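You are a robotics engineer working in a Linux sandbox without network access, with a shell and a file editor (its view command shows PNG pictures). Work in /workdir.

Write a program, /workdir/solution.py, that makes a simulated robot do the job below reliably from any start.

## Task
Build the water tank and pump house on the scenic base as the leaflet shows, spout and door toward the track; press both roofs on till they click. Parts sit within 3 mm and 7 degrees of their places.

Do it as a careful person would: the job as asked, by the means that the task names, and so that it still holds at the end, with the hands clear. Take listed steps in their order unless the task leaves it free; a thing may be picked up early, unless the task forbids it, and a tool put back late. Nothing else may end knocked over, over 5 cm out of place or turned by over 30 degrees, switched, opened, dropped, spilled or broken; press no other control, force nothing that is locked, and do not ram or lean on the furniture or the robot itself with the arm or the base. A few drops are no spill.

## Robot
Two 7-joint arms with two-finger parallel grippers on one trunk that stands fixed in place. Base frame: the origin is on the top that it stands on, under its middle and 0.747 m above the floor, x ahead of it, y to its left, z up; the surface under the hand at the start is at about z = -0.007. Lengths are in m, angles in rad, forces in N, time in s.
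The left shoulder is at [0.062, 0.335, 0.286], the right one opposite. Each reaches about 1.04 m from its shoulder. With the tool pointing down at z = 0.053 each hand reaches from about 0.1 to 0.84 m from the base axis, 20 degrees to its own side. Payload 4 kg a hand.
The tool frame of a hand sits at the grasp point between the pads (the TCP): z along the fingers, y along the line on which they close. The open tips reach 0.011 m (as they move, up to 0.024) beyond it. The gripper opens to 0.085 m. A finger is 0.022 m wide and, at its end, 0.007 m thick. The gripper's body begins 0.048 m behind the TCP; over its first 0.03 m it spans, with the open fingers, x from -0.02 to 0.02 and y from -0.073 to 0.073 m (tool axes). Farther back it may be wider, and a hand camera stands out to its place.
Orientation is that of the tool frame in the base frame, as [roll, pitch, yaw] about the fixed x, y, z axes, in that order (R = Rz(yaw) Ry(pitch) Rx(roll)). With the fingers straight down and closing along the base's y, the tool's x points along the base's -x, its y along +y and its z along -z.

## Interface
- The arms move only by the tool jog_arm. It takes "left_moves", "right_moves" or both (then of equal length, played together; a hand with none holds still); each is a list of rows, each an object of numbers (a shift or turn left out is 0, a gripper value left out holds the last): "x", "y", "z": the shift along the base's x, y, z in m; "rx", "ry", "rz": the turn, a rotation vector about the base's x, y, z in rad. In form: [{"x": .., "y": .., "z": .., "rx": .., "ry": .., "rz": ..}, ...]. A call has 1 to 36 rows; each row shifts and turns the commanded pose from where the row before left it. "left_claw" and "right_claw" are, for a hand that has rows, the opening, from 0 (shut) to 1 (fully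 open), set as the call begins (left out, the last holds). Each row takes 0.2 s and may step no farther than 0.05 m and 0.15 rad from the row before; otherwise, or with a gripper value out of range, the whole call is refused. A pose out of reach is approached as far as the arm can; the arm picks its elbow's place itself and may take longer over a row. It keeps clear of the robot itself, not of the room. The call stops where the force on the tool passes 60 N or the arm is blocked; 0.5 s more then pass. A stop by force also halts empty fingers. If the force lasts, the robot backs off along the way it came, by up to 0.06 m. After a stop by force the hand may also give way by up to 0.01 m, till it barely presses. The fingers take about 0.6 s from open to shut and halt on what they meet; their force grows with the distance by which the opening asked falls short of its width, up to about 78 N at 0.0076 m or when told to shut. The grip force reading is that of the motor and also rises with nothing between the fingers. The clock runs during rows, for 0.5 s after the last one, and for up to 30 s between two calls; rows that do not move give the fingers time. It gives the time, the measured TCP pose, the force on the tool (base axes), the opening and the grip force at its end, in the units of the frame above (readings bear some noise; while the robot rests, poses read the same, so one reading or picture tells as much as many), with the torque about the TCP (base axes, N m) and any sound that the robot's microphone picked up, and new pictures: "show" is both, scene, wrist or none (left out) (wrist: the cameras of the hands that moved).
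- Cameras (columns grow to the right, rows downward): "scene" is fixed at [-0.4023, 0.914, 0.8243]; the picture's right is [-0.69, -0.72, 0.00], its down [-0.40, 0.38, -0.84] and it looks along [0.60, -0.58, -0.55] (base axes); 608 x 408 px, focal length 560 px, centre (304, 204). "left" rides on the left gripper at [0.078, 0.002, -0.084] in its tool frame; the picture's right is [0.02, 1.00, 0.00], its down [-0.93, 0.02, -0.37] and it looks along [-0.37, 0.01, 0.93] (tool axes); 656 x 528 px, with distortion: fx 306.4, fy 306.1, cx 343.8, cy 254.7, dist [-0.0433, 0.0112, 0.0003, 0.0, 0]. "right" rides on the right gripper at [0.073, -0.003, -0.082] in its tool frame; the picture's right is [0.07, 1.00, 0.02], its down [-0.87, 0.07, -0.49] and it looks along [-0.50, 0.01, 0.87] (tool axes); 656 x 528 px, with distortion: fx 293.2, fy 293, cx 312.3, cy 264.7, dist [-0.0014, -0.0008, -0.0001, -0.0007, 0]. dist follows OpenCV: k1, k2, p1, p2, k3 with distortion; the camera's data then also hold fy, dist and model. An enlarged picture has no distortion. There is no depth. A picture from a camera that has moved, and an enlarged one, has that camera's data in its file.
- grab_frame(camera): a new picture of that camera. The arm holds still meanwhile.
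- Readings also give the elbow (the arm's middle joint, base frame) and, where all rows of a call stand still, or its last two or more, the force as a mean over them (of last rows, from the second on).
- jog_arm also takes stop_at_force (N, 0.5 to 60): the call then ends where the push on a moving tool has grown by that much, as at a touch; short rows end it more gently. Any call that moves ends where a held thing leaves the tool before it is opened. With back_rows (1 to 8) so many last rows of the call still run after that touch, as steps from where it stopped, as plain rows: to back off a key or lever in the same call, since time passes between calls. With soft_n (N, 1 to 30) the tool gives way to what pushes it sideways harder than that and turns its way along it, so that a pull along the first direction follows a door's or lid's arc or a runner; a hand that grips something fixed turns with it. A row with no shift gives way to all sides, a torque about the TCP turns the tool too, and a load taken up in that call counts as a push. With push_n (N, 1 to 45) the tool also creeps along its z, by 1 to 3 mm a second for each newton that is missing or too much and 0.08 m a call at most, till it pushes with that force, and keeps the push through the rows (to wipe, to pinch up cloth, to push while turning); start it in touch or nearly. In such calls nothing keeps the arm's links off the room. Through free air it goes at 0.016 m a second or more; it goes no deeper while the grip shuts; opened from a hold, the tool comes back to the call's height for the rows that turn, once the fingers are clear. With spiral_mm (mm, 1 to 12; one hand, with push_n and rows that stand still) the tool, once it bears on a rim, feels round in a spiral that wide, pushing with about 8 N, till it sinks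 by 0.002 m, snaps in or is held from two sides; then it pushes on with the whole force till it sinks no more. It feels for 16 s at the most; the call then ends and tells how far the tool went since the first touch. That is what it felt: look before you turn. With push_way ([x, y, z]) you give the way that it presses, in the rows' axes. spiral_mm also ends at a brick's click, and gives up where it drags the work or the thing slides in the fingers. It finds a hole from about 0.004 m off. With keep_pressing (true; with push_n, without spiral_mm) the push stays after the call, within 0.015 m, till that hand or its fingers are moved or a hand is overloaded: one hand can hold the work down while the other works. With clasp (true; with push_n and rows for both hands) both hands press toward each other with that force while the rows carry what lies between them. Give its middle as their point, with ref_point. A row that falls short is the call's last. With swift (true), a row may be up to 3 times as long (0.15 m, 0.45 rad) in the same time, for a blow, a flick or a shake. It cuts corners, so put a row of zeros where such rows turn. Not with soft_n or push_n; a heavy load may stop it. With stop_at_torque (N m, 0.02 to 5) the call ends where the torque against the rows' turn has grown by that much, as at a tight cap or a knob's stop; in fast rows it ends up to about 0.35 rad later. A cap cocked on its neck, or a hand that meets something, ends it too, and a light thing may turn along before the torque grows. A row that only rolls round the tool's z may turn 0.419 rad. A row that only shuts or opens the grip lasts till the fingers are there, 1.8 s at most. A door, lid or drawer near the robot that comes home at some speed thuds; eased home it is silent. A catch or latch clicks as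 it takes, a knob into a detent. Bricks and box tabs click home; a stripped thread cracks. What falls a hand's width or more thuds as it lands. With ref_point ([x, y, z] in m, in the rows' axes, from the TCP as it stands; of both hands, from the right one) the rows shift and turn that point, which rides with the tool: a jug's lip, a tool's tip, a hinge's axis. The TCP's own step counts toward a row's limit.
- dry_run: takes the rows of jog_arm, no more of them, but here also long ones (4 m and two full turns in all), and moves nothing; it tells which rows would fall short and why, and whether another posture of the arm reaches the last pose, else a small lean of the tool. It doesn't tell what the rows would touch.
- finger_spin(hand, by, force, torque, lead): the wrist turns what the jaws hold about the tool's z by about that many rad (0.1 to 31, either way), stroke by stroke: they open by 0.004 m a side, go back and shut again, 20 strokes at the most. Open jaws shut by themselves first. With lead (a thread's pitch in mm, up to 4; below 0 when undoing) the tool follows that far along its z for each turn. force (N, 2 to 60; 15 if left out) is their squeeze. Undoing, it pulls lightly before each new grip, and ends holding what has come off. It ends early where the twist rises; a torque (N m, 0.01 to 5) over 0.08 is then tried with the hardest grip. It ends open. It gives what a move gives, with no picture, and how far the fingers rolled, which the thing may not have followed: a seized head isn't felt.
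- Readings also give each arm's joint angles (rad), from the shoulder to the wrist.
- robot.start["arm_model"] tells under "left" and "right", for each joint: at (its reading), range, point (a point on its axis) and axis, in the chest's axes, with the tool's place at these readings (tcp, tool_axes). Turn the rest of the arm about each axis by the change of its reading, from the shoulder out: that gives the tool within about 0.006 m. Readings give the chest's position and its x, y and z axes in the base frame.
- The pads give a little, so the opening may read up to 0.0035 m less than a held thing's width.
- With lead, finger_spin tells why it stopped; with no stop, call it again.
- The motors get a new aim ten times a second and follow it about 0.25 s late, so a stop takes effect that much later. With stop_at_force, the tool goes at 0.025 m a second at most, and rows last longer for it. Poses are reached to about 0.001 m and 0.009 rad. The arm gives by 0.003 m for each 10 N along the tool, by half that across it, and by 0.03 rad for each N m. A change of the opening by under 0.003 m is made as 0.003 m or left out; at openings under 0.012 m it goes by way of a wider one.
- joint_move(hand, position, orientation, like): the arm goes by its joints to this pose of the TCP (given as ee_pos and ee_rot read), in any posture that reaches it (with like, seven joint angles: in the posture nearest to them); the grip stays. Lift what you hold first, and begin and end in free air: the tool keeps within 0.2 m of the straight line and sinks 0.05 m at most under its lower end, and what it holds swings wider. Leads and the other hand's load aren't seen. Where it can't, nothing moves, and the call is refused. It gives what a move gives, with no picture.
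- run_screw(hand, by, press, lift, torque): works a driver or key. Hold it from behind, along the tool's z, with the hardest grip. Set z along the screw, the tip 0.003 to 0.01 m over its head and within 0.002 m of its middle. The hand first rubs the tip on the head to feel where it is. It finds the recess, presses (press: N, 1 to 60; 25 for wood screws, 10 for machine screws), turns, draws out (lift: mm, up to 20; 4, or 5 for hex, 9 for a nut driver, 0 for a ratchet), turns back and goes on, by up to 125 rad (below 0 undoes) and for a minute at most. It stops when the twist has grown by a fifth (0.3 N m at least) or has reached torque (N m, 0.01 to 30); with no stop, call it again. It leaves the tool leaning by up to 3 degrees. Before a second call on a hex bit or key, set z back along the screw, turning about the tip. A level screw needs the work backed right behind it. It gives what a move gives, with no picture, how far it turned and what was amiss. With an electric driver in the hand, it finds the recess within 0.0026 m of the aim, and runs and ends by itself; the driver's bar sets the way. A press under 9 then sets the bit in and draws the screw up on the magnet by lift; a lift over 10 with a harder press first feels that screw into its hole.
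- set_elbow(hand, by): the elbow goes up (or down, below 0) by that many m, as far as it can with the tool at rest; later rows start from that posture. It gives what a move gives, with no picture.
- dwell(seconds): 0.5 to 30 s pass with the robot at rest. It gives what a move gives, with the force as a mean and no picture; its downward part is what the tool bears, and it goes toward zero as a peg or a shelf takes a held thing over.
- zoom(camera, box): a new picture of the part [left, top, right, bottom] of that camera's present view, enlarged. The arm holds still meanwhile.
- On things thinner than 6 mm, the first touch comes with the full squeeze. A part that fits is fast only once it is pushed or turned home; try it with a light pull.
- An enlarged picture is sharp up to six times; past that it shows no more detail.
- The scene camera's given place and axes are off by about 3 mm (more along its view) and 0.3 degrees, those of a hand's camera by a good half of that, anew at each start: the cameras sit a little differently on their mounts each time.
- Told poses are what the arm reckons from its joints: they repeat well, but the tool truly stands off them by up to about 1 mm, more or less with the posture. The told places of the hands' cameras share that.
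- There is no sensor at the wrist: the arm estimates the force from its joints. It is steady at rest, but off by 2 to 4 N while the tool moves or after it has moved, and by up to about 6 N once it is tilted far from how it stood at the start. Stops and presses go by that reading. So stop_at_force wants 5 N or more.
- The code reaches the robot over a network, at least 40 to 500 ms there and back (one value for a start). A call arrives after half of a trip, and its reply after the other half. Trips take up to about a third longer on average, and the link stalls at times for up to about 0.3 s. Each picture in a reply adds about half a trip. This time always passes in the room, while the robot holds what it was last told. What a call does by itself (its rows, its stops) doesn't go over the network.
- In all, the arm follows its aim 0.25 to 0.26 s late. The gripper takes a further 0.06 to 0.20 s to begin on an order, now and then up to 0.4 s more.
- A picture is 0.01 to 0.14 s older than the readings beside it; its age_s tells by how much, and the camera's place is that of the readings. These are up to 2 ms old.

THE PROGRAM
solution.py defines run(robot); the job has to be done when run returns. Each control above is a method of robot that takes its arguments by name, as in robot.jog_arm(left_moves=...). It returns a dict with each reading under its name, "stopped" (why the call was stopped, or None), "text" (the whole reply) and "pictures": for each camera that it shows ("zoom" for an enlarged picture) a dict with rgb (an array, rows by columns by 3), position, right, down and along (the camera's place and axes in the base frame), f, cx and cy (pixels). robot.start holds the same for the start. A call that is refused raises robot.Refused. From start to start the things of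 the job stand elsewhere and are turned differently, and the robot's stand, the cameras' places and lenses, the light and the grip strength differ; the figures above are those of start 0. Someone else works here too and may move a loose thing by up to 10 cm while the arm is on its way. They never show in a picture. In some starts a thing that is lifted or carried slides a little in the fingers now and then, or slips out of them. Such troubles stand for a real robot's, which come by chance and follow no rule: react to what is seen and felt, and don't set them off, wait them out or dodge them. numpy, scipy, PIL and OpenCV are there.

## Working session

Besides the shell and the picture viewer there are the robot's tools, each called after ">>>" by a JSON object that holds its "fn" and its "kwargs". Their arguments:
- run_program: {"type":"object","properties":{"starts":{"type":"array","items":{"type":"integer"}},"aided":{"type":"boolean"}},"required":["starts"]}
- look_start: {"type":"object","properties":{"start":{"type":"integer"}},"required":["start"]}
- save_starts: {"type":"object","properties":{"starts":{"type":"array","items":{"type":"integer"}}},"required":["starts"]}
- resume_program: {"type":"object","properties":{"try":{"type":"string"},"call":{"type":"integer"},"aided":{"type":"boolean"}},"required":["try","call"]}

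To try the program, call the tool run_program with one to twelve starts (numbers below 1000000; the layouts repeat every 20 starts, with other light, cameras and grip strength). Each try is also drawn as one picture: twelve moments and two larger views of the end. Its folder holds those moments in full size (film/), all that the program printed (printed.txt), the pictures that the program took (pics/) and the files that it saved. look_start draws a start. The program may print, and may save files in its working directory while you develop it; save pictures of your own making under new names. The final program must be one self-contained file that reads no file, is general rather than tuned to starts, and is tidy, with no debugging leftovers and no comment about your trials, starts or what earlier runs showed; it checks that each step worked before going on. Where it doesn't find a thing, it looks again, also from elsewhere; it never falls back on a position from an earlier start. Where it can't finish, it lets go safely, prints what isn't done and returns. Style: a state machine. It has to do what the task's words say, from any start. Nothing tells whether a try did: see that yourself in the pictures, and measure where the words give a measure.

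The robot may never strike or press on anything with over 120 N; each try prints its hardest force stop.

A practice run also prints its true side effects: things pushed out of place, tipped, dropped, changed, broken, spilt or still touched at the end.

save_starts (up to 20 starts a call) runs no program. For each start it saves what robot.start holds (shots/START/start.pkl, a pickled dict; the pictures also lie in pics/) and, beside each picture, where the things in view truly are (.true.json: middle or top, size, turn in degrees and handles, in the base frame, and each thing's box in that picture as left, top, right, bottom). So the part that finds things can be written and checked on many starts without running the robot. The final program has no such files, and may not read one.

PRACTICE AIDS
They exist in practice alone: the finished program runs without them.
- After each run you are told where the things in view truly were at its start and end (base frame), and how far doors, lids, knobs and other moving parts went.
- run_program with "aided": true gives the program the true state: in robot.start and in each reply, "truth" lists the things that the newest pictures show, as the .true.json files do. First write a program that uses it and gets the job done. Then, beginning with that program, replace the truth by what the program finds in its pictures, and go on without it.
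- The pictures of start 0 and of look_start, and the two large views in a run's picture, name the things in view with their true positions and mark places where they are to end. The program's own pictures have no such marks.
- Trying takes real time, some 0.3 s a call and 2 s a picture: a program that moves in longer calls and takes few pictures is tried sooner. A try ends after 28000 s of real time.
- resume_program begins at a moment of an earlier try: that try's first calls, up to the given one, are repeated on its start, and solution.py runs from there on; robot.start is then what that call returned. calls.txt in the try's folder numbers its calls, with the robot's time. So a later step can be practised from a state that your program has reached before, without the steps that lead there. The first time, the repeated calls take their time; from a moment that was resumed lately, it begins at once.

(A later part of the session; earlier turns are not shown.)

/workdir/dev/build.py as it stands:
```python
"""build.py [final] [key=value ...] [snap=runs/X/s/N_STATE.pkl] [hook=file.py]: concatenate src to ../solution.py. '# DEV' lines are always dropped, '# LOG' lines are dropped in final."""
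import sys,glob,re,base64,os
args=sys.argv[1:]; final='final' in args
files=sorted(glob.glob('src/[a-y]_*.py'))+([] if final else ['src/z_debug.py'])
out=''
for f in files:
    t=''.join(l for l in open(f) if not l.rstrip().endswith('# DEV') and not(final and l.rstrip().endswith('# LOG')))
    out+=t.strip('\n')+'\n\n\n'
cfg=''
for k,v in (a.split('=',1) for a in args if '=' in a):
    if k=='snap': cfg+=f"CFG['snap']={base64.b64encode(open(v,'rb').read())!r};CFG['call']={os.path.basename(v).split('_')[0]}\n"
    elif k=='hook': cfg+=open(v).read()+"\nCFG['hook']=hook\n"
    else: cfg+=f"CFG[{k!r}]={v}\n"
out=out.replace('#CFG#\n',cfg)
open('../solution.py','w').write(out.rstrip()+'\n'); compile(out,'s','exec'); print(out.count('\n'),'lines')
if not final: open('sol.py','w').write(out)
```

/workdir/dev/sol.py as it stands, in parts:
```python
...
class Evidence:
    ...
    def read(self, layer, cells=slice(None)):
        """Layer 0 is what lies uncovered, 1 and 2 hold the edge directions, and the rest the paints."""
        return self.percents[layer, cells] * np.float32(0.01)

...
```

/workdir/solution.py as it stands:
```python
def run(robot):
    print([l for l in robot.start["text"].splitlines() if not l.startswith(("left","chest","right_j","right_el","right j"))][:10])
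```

```bash
cd /workdir/dev; python build.py final; cp ../solution.py final_v3.py; wc -l ../solution.py; awk 'length>120' ../solution.py | head; grep -n -i -E "LOG|DEV|debug|truth|pickle|open\(" ../solution.py | head -20; python -m pyflakes ../solution.py 2>&1 | head
```

```text
2286 lines
2284 ../solution.py
266:# How each paint looks: the mean and spread of log(red / green), log(blue / green) and log(brightness).
517:        logs = np.log(cv2.GaussianBlur(self.rgb.astype(np.float32), (0, 0), 0.6) + 6)
518:        return cv2.transform(logs, np.array([[1, -1, 0], [0, -1, 1], [1 / 3, 1 / 3, 1 / 3]]))
664:    for level in np.geomspace(reach, 0.5 * MM, 2 + int(2 * np.log(reach / (0.5 * MM)))):
880:    return order[first][np.argsort(0.05 * np.log(crowd) - merits[order[first]])]
891:    logs, seen = np.zeros((2, len(places)))
898:        logs[shown] += np.log(cv2.GaussianBlur(alike, (0, 0), 8)[np.int32(y / depth), np.int32(x / depth)] + 1e-3)
900:    chosen = draw(np.exp(2 * logs / np.maximum(seen, 1)) * (seen > 0) + 1e-9, count)
python3.13: No module named pyflakes
```

```bash
cd /workdir; python -c "
import ast,sys
src=open('solution.py').read()
t=ast.parse(src)
names=set()
for n in ast.walk(t):
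    if isinstance(n,(ast.FunctionDef,ast.ClassDef)): names.add(n.name)
import re
for n in sorted(names):
    if len(re.findall(r'\b'+n+r'\b',src))<2: print('unused',n)
for n in t.body:
    if isinstance(n,ast.Assign):
        for tg in n.targets:
            for x in ast.walk(tg):
                if isinstance(x,ast.Name) and len(re.findall(r'\b'+x.id+r'\b',src))<2: print('unused const',x.id)
"; df -h /workdir | tail -1; du -sh runs
```

```text
unused align
unused check
unused choose
unused finish
unused hand_over
unused insert
unused inspect
unused make_room
unused plumb
unused prepare
unused press
unused recover
unused release
unused set_down
unused straighten
unused survey
/dev/vda        252G   13G   69G  16% /
11G	runs
```

>>> {"fn": "run_program", "kwargs": {"starts": [7003,7008,7007,7009,7014,7017,7019,7000]}}

```text
start 7003: the program ran to its end; ended at 1348 s after 695 calls; force stops 0; side effects: none; picture: runs/044_start7003/film.png
truly, at the start (base frame, m): scenic base middle [0.388, 0.025, 0.024], turned -78.0 degrees; red pipe casing middle [0.214, 0.413, 0.027], turned 17.0 degrees; timber frame middle [0.233, 0.39, 0.028], turned 103.0 degrees; timber frame middle [0.243, 0.34, 0.028], turned 102.0 degrees; tank platform middle [0.346, 0.443, 0.006], turned -157.0 degrees; water tank middle [0.364, 0.331, 0.026], turned 56.0 degrees; white model ladder middle [0.268, 0.226, 0.052], turned -78.0 degrees; door wall middle [0.4, -0.222, 0.019], turned -29.0 degrees; two-window wall middle [0.35, -0.224, 0.019], turned 171.0 degrees; end wall middle [0.378, -0.304, 0.019], turned 102.0 degrees; end wall middle [0.387, -0.339, 0.019], turned -125.0 degrees; brick chimney middle [0.477, -0.359, 0.013], turned -20.0 degrees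; round green roof middle [0.362, 0.253, 0.017], turned 108.0 degrees; grey gabled roof middle [0.471, -0.204, 0.014], turned -152.0 degrees; water stop leaflet middle [0.602, 0.029, 0.128], turned -74.0 degrees; pump house parts board middle [0.413, -0.271, 0.006], turned -89.0 degrees
truly, at the end (base frame, m): scenic base middle [0.388, 0.025, 0.024], turned -78.0 degrees; red pipe casing middle [0.389, 0.09, 0.041], turned 12.0 degrees; timber frame middle [0.394, 0.068, 0.042], turned -78.0 degrees; timber frame middle [0.384, 0.111, 0.042], turned 102.0 degrees; tank platform middle [0.389, 0.089, 0.069], turned 103.0 degrees; water tank middle [0.38, 0.087, 0.095], turned -77.0 degrees; white model ladder middle [0.397, 0.052, 0.066], turned -78.0 degrees; door wall middle [0.405, -0.045, 0.033], turned 102.0 degrees; two-window wall middle [0.442, -0.037, 0.033], turned -78.0 degrees; end wall middle [0.418, -0.017, 0.033], turned -168.0 degrees; end wall middle [0.429, -0.065, 0.033], turned -168.0 degrees; brick chimney middle [0.423, -0.041, 0.079], turned 12.0 degrees; round green roof middle [0.388, 0.089, 0.129], turned 89.0 degrees; grey gabled roof middle [0.423, -0.041, 0.06], turned -78.0 degrees; pump house parts board middle [0.413, -0.271, 0.006], turned -89.0 degrees; water tank parts board middle [0.295, 0.312, 0.003], turned -78.0 degrees
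take: the tank platform is no longer where it was
inspect: the tank platform is not where it seemed to be
take: stopped in row 2 (left hand): the held thing left the tool; the commanded pose is now the measured one
The water tank and the pump house are built.

start 7008: the program ran to its end; ended at 1318 s after 614 calls; force stops 0; side effects: none; picture: runs/044_start7008/film.png
truly, at the start (base frame, m): scenic base middle [0.35, 0.032, 0.025], turned -87.0 degrees; red pipe casing middle [0.216, 0.331, 0.028], turned 36.0 degrees; timber frame middle [0.253, 0.414, 0.029], turned 93.0 degrees; timber frame middle [0.238, 0.376, 0.029], turned 94.0 degrees; tank platform middle [0.331, 0.41, 0.009], turned 165.0 degrees; water tank middle [0.339, 0.32, 0.027], turned -64.0 degrees; white model ladder middle [0.263, 0.249, 0.052], turned -87.0 degrees; door wall middle [0.295, -0.222, 0.02], turned 156.0 degrees; two-window wall middle [0.349, -0.217, 0.02], turned 90.0 degrees; end wall middle [0.301, -0.304, 0.02], turned -127.0 degrees; end wall middle [0.313, -0.318, 0.02], turned 48.0 degrees; brick chimney middle [0.366, -0.311, 0.014], turned -21.0 degrees; round green roof middle [0.35, 0.254, 0.018], turned 97.0 degrees; grey gabled roof middle [0.401, -0.233, 0.016], turned -47.0 degrees; water stop leaflet middle [0.566, 0.096, 0.129], turned -82.0 degrees; water tank parts board middle [0.303, 0.329, 0.004], turned -87.0 degrees
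truly, at the end (base frame, m): scenic base middle [0.351, 0.032, 0.025], turned -87.0 degrees; red pipe casing middle [0.361, 0.094, 0.042], turned -176.0 degrees; timber frame middle [0.362, 0.072, 0.042], turned -87.0 degrees; timber frame middle [0.359, 0.116, 0.042], turned 94.0 degrees; tank platform middle [0.361, 0.094, 0.069], turned 94.0 degrees; water tank middle [0.352, 0.094, 0.095], turned -86.0 degrees; white model ladder middle [0.363, 0.056, 0.066], turned -86.0 degrees; door wall middle [0.357, -0.039, 0.034], turned -87.0 degrees; two-window wall middle [0.393, -0.037, 0.034], turned 93.0 degrees; end wall middle [0.373, -0.014, 0.034], turned -176.0 degrees; end wall middle [0.376, -0.063, 0.034], turned 4.0 degrees; brick chimney middle [0.375, -0.039, 0.08], turned 4.0 degrees; round green roof middle [0.361, 0.095, 0.128], turned 66.0 degrees; grey gabled roof middle [0.375, -0.039, 0.06], turned 93.0 degrees; water tank parts board middle [0.302, 0.329, 0.004], turned -86.0 degrees; pump house parts board middle [0.347, -0.262, 0.008], turned -94.0 degrees
The water tank and the pump house are built.

start 7007: the program ran to its end; ended at 1326 s after 646 calls; force stops 0; side effects: none; picture: runs/044_start7007/film.png
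truly, at the start (base frame, m): scenic base middle [0.375, 0.004, 0.023], turned -103.0 degrees; red pipe casing middle [0.364, 0.293, 0.027], turned -95.0 degrees; timber frame middle [0.389, 0.4, 0.027], turned 77.0 degrees; timber frame middle [0.36, 0.334, 0.027], turned 67.0 degrees; tank platform middle [0.458, 0.383, 0.007], turned 83.0 degrees; water tank middle [0.456, 0.298, 0.025], turned 51.0 degrees; white model ladder middle [0.351, 0.235, 0.052], turned -103.0 degrees; door wall middle [0.271, -0.193, 0.019], turned 77.0 degrees; two-window wall middle [0.316, -0.206, 0.019], turned 83.0 degrees; end wall middle [0.247, -0.28, 0.019], turned 161.0 degrees; end wall middle [0.224, -0.333, 0.019], turned 168.0 degrees; brick chimney middle [0.33, -0.277, 0.013], turned 19.0 degrees; round green roof middle [0.458, 0.171, 0.016], turned 164.0 degrees; grey gabled roof middle [0.401, -0.188, 0.014], turned 37.0 degrees; water tank parts board middle [0.413, 0.303, 0.002], turned -103.0 degrees; water stop leaflet middle [0.598, 0.049, 0.127], turned -100.0 degrees
truly, at the end (base frame, m): scenic base middle [0.375, 0.004, 0.023], turned -103.0 degrees; red pipe casing middle [0.403, 0.062, 0.041], turned -13.0 degrees; timber frame middle [0.398, 0.04, 0.042], turned -103.0 degrees; timber frame middle [0.407, 0.084, 0.042], turned -102.0 degrees; tank platform middle [0.402, 0.062, 0.069], turned -103.0 degrees; water tank middle [0.393, 0.064, 0.096], turned -102.0 degrees; white model ladder middle [0.394, 0.024, 0.066], turned -103.0 degrees; door wall middle [0.36, -0.068, 0.033], turned 77.0 degrees; end wall middle [0.384, -0.048, 0.033], turned -13.0 degrees; end wall middle [0.373, -0.096, 0.033], turned 167.0 degrees; brick chimney middle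 [0.378, -0.072, 0.08], turned -13.0 degrees; round green roof middle [0.402, 0.062, 0.13], turned 150.0 degrees; grey gabled roof middle [0.378, -0.072, 0.06], turned 76.0 degrees; water tank parts board middle [0.413, 0.303, 0.002], turned -103.0 degrees; pump house parts board middle [0.293, -0.261, 0.006], turned -109.0 degrees
The water tank and the pump house are built.

start 7009: the program ran to its end; ended at 1260 s after 620 calls; force stops 0; side effects: none; picture: runs/044_start7009/film.png
truly, at the start (base frame, m): scenic base middle [0.327, 0.009, 0.021], turned -92.0 degrees; red pipe casing middle [0.201, 0.309, 0.018], turned -62.0 degrees; timber frame middle [0.26, 0.41, 0.024], turned 85.0 degrees; timber frame middle [0.261, 0.321, 0.024], turned 69.0 degrees; tank platform middle [0.349, 0.446, 0.003], turned -178.0 degrees; water tank middle [0.336, 0.293, 0.022], turned 103.0 degrees; white model ladder middle [0.26, 0.236, 0.048], turned -92.0 degrees; door wall middle [0.238, -0.223, 0.016], turned 41.0 degrees; two-window wall middle [0.275, -0.219, 0.016], turned 45.0 degrees; end wall middle [0.244, -0.298, 0.017], turned -43.0 degrees; end wall middle [0.258, -0.332, 0.017], turned -127.0 degrees; brick chimney middle [0.306, -0.24, 0.01], turned -100.0 degrees; round green roof middle [0.33, 0.219, 0.014], turned -31.0 degrees; grey gabled roof middle [0.333, -0.181, 0.012], turned -92.0 degrees; water stop leaflet middle [0.541, 0.093, 0.126], turned -95.0 degrees; water tank parts board middle [0.305, 0.31, 0.001], turned -92.0 degrees
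truly, at the end (base frame, m): scenic base middle [0.327, 0.009, 0.021], turned -92.0 degrees; red pipe casing middle [0.342, 0.069, 0.038], turned 89.0 degrees; timber frame middle [0.342, 0.047, 0.038], turned -92.0 degrees; timber frame middle [0.343, 0.09, 0.038], turned -91.0 degrees; tank platform middle [0.342, 0.069, 0.064], turned 88.0 degrees; water tank middle [0.334, 0.069, 0.089], turned -92.0 degrees; white model ladder middle [0.341, 0.032, 0.061], turned -91.0 degrees; door wall middle [0.326, -0.06, 0.03], turned -92.0 degrees; end wall middle [0.345, -0.036, 0.03], turned -2.0 degrees; end wall middle [0.343, -0.084, 0.03], turned 178.0 degrees; brick chimney middle [0.345, -0.06, 0.074], turned -91.0 degrees; round green roof middle [0.342, 0.069, 0.121], turned -59.0 degrees; grey gabled roof middle [0.344, -0.06, 0.055], turned -91.0 degrees; water tank parts board middle [0.305, 0.31, 0.001], turned -92.0 degrees; pump house parts board middle [0.301, -0.265, 0.004], turned -86.0 degrees; water stop leaflet middle [0.541, 0.093, 0.126], turned -95.0 degrees
The water tank and the pump house are built.

start 7014: the program ran to its end; ended at 2132 s after 818 calls; force stops 0; side effects: none; picture: runs/044_start7014/film.png
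truly, at the start (base frame, m): scenic base middle [0.37, 0.009, 0.017], turned -102.0 degrees; red pipe casing middle [0.279, 0.339, -0.001], turned -103.0 degrees; timber frame middle [0.38, 0.399, 0.02], turned 78.0 degrees; timber frame middle [0.37, 0.353, 0.02], turned 78.0 degrees; tank platform middle [0.49, 0.399, 0.0], turned 27.0 degrees; water tank middle [0.445, 0.214, 0.018], turned 62.0 degrees; white model ladder middle [0.347, 0.246, 0.043], turned -102.0 degrees; door wall middle [0.27, -0.231, 0.013], turned 126.0 degrees; two-window wall middle [0.223, -0.217, 0.013], turned 84.0 degrees; end wall middle [0.213, -0.269, 0.013], turned 116.0 degrees; end wall middle [0.193, -0.316, 0.013], turned 135.0 degrees; brick chimney middle [0.228, -0.162, 0.007], turned -93.0 degrees; round green roof middle [0.435, 0.313, 0.01], turned -151.0 degrees; grey gabled roof middle [0.367, -0.277, 0.003], turned 165.0 degrees; water stop leaflet middle [0.601, 0.029, 0.123], turned -104.0 degrees; water tank parts board middle [0.404, 0.309, -0.003], turned -102.0 degrees
truly, at the end (base frame, m): scenic base middle [0.37, 0.009, 0.017], turned -102.0 degrees; red pipe casing middle [0.395, 0.064, 0.033], turned -102.0 degrees; timber frame middle [0.391, 0.044, 0.034], turned -103.0 degrees; timber frame middle [0.4, 0.084, 0.034], turned 78.0 degrees; tank platform middle [0.582, 0.405, -0.004], turned 33.0 degrees; water tank middle [0.445, 0.214, 0.018], turned 62.0 degrees; white model ladder middle [0.347, 0.246, 0.043], turned -102.0 degrees; door wall middle [0.27, -0.231, 0.013], turned 126.0 degrees; two-window wall middle [0.223, -0.217, 0.013], turned 84.0 degrees; end wall middle [0.213, -0.269, 0.013], turned 116.0 degrees; end wall middle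 [0.193, -0.316, 0.013], turned 135.0 degrees; brick chimney middle [0.228, -0.162, 0.007], turned -93.0 degrees; round green roof middle [0.434, 0.313, 0.01], turned -151.0 degrees; grey gabled roof middle [0.367, -0.277, 0.003], turned 165.0 degrees; water tank parts board middle [0.404, 0.309, -0.003], turned -102.0 degrees; pump house parts board middle [0.258, -0.268, 0.001], turned -110.0 degrees
take: the tank platform is no longer where it was
inspect: the tank platform is not where it seemed to be
inspect: the tank platform is not where it seemed to be
inspect: the tank platform is not where it seemed to be
inspect: the tank platform is not where it seemed to be
inspect: the tank platform is not where it seemed to be
inspect: the tank platform is not where it seemed to be
inspect: the tank platform is not where it seemed to be
inspect: the tank platform is not where it seemed to be
inspect: the tank platform is not where it seemed to be
Not done: tank platform, water tank, round roof, ladder, door wall, two-window wall, end wall, end wall, gabled roof, chimney

start 7017: the program ran to its end; ended at 1513 s after 763 calls; force stops 0; side effects: none; picture: runs/044_start7017/film.png
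truly, at the start (base frame, m): scenic base middle [0.348, -0.043, 0.018], turned -101.0 degrees; red pipe casing middle [0.276, 0.291, 0.016], turned -65.0 degrees; timber frame middle [0.351, 0.346, 0.022], turned 79.0 degrees; timber frame middle [0.335, 0.317, 0.022], turned 78.0 degrees; tank platform middle [0.447, 0.374, 0.002], turned -58.0 degrees; water tank middle [0.402, 0.241, 0.02], turned -142.0 degrees; white model ladder middle [0.321, 0.194, 0.045], turned -101.0 degrees; door wall middle [0.215, -0.277, 0.014], turned -140.0 degrees; two-window wall middle [0.244, -0.282, 0.014], turned 21.0 degrees; end wall middle [0.228, -0.343, 0.014], turned -127.0 degrees; end wall middle [0.21, -0.399, 0.014], turned -89.0 degrees; brick chimney middle [0.22, -0.313, 0.009], turned 68.0 degrees; round green roof middle [0.445, 0.135, 0.01], turned 167.0 degrees; grey gabled roof middle [0.274, -0.411, 0.01], turned -28.0 degrees; water stop leaflet middle [0.563, -0.108, 0.125], turned -100.0 degrees; water tank parts board middle [0.376, 0.257, -0.001], turned -101.0 degrees
truly, at the end (base frame, m): scenic base middle [0.348, -0.043, 0.018], turned -101.0 degrees; red pipe casing middle [0.372, 0.011, 0.035], turned -101.0 degrees; timber frame middle [0.368, -0.009, 0.035], turned -101.0 degrees; timber frame middle [0.376, 0.031, 0.035], turned -101.0 degrees; tank platform middle [0.372, 0.011, 0.06], turned -100.0 degrees; water tank middle [0.363, 0.013, 0.085], turned -99.0 degrees; white model ladder middle [0.366, -0.023, 0.058], turned -101.0 degrees; door wall middle [0.337, -0.11, 0.028], turned -101.0 degrees; end wall middle [0.358, -0.09, 0.028], turned 169.0 degrees; end wall middle [0.349, -0.136, 0.028], turned -11.0 degrees; brick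 chimney middle [0.353, -0.113, 0.07], turned -10.0 degrees; round green roof middle [0.372, 0.011, 0.116], turned 101.0 degrees; grey gabled roof middle [0.354, -0.113, 0.052], turned 79.0 degrees; pump house parts board middle [0.251, -0.328, 0.002], turned -95.0 degrees; water tank parts board middle [0.376, 0.258, -0.001], turned -101.0 degrees; water stop leaflet middle [0.563, -0.108, 0.125], turned -100.0 degrees
take: stopped in row 2 (left hand): the held thing left the tool; the commanded pose is now the measured one
take: stopped in row 2 (right hand): the held thing left the tool; the commanded pose is now the measured one
The water tank and the pump house are built.

start 7019: the program ran to its end; ended at 1553 s after 749 calls; force stops 0; side effects: none; picture: runs/044_start7019/film.png
truly, at the start (base frame, m): scenic base middle [0.402, -0.041, 0.019], turned -77.0 degrees; red pipe casing middle [0.19, 0.273, 0.017], turned 50.0 degrees; timber frame middle [0.266, 0.303, 0.023], turned 119.0 degrees; timber frame middle [0.254, 0.257, 0.023], turned 103.0 degrees; tank platform middle [0.311, 0.369, 0.003], turned -101.0 degrees; water tank middle [0.359, 0.272, 0.021], turned 49.0 degrees; white model ladder middle [0.285, 0.17, 0.045], turned -76.0 degrees; door wall middle [0.42, -0.264, 0.015], turned 33.0 degrees; two-window wall middle [0.375, -0.264, 0.015], turned -118.0 degrees; end wall middle [0.419, -0.323, 0.015], turned 101.0 degrees; end wall middle [0.426, -0.368, 0.015], turned -134.0 degrees; brick chimney middle [0.492, -0.361, 0.009], turned -162.0 degrees; round green roof middle [0.361, 0.16, 0.012], turned -114.0 degrees; grey gabled roof middle [0.477, -0.272, 0.01], turned -17.0 degrees; water stop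 leaflet middle [0.636, -0.059, 0.126], turned -74.0 degrees; pump house parts board middle [0.443, -0.298, 0.003], turned -82.0 degrees
truly, at the end (base frame, m): scenic base middle [0.402, -0.041, 0.019], turned -77.0 degrees; red pipe casing middle [0.401, 0.018, 0.035], turned 13.0 degrees; timber frame middle [0.406, -0.002, 0.036], turned 103.0 degrees; timber frame middle [0.397, 0.037, 0.036], turned 103.0 degrees; tank platform middle [0.401, 0.017, 0.061], turned -77.0 degrees; water tank middle [0.393, 0.014, 0.085], turned -77.0 degrees; white model ladder middle [0.41, -0.017, 0.058], turned -77.0 degrees; door wall middle [0.418, -0.105, 0.028], turned 103.0 degrees; two-window wall middle [0.452, -0.098, 0.028], turned -77.0 degrees; end wall middle [0.43, -0.08, 0.028], turned -167.0 degrees; brick chimney middle [0.435, -0.102, 0.07], turned -166.0 degrees; round green roof middle [0.401, 0.016, 0.115], turned -113.0 degrees; grey gabled roof middle [0.435, -0.102, 0.052], turned 103.0 degrees; pump house parts board middle [0.443, -0.298, 0.003], turned -82.0 degrees; water tank parts board middle [0.308, 0.25, 0.0], turned -76.0 degrees
carry: stopped (right hand): the held thing left the tool; the commanded pose is now the measured one
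The water tank and the pump house are built.

start 7000: the program ran to its end; ended at 1599 s after 801 calls; force stops 0; side effects: none; picture: runs/044_start7000/film.png
truly, at the start (base frame, m): scenic base middle [0.367, 0.012, 0.019], turned -85.0 degrees; red pipe casing middle [0.201, 0.379, 0.016], turned -131.0 degrees; timber frame middle [0.272, 0.374, 0.022], turned 96.0 degrees; timber frame middle [0.269, 0.34, 0.022], turned 95.0 degrees; tank platform middle [0.321, 0.415, 0.004], turned 17.0 degrees; water tank middle [0.342, 0.306, 0.02], turned 113.0 degrees; white model ladder middle [0.277, 0.233, 0.045], turned -85.0 degrees; door wall middle [0.285, -0.224, 0.015], turned -115.0 degrees; two-window wall middle [0.326, -0.212, 0.015], turned 23.0 degrees; end wall middle [0.306, -0.316, 0.015], turned 48.0 degrees; end wall middle [0.319, -0.34, 0.015], turned 5.0 degrees; brick chimney middle [0.408, -0.327, 0.009], turned -1.0 degrees; round green roof middle [0.379, 0.232, 0.012], turned 11.0 degrees; grey gabled roof middle [0.413, -0.234, 0.01], turned -172.0 degrees; water stop leaflet middle [0.594, -0.038, 0.125], turned -84.0 degrees; water tank parts board middle [0.313, 0.308, 0.0], turned -85.0 degrees
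truly, at the end (base frame, m): scenic base middle [0.367, 0.012, 0.019], turned -85.0 degrees; red pipe casing middle [0.375, 0.07, 0.035], turned 4.0 degrees; timber frame middle [0.377, 0.05, 0.035], turned 95.0 degrees; timber frame middle [0.374, 0.09, 0.035], turned 95.0 degrees; tank platform middle [0.375, 0.07, 0.06], turned -85.0 degrees; water tank middle [0.367, 0.069, 0.085], turned -86.0 degrees; white model ladder middle [0.379, 0.034, 0.058], turned 95.0 degrees; door wall middle [0.375, -0.054, 0.028], turned -85.0 degrees; two-window wall middle [0.409, -0.052, 0.028], turned 94.0 degrees; end wall middle [0.389, -0.031, 0.028], turned 5.0 degrees; end wall middle [0.393, -0.076, 0.028], turned 5.0 degrees; brick chimney middle [0.392, -0.053, 0.07], turned 4.0 degrees; round green roof middle [0.375, 0.07, 0.115], turned -20.0 degrees; grey gabled roof middle [0.391, -0.053, 0.052], turned -85.0 degrees; pump house parts board middle [0.346, -0.263, 0.003], turned -85.0 degrees; water tank parts board middle [0.313, 0.308, 0.0], turned -85.0 degrees
carry: stopped (left hand): the held thing left the tool; the commanded pose is now the measured one
carry: stopped (left hand): the held thing left the tool; the commanded pose is now the measured one
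The water tank and the pump house are built.
```

```bash
cd /workdir; ls runs/044_start7014 | head; ls runs/044_start7014/pics | wc -l; cat dev/pat.py; cat dev/zp.py; sed -n 1,5p runs/044_start7014/calls.txt | cut -c1-200
```

```text
calls.txt
film
film.png
pics
printed.txt
solution.py
830
import sys
L=[l.split() for l in open(f'/workdir/runs/{sys.argv[1]}/calls.txt')]
ab={'jog_arm':'j','joint_move':'M','dwell':'d','zoom':'z','grab_frame':'g'}
s=''.join(ab.get(l[3],'?') for l in L)
for i in range(int(sys.argv[2]),min(len(s),int(sys.argv[3])),50): print(i+1,L[i][1],s[i:i+50])
"""zp.py RUN lo hi [cols]: montage of the zoom pictures of calls lo..hi -> /tmp/o.png"""
import glob,sys
from PIL import Image
r='/workdir/runs/'+sys.argv[1];lo,hi=int(sys.argv[2]),int(sys.argv[3]);n=int(sys.argv[4]) if len(sys.argv)>4 else 3
Z=[int(l.split()[0]) for l in open(r+'/calls.txt') if l.split()[3]=='zoom']
sel=[(z,p) for z,p in zip(Z,sorted(glob.glob(r+'/pics/*_zoom.png'),key=lambda p:int(p.split('/')[-1].split('_')[0]))) if lo<=z<=hi]
print([(z,p.split('/')[-1][:-9]) for z,p in sel])
W,H=394,316;im=Image.new('RGB',(W*n,H*-(-len(sel)//n)))
for k,(z,p) in enumerate(sel): im.paste(Image.open(p).resize((W,H)),(k%n*W,k//n*H))
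im.save('/tmp/o.png')
1 1.2 s dwell
2 1.6 s grab_frame
3 3.2 s dwell
4 3.6 s grab_frame
5 6.3 s jog_arm
```

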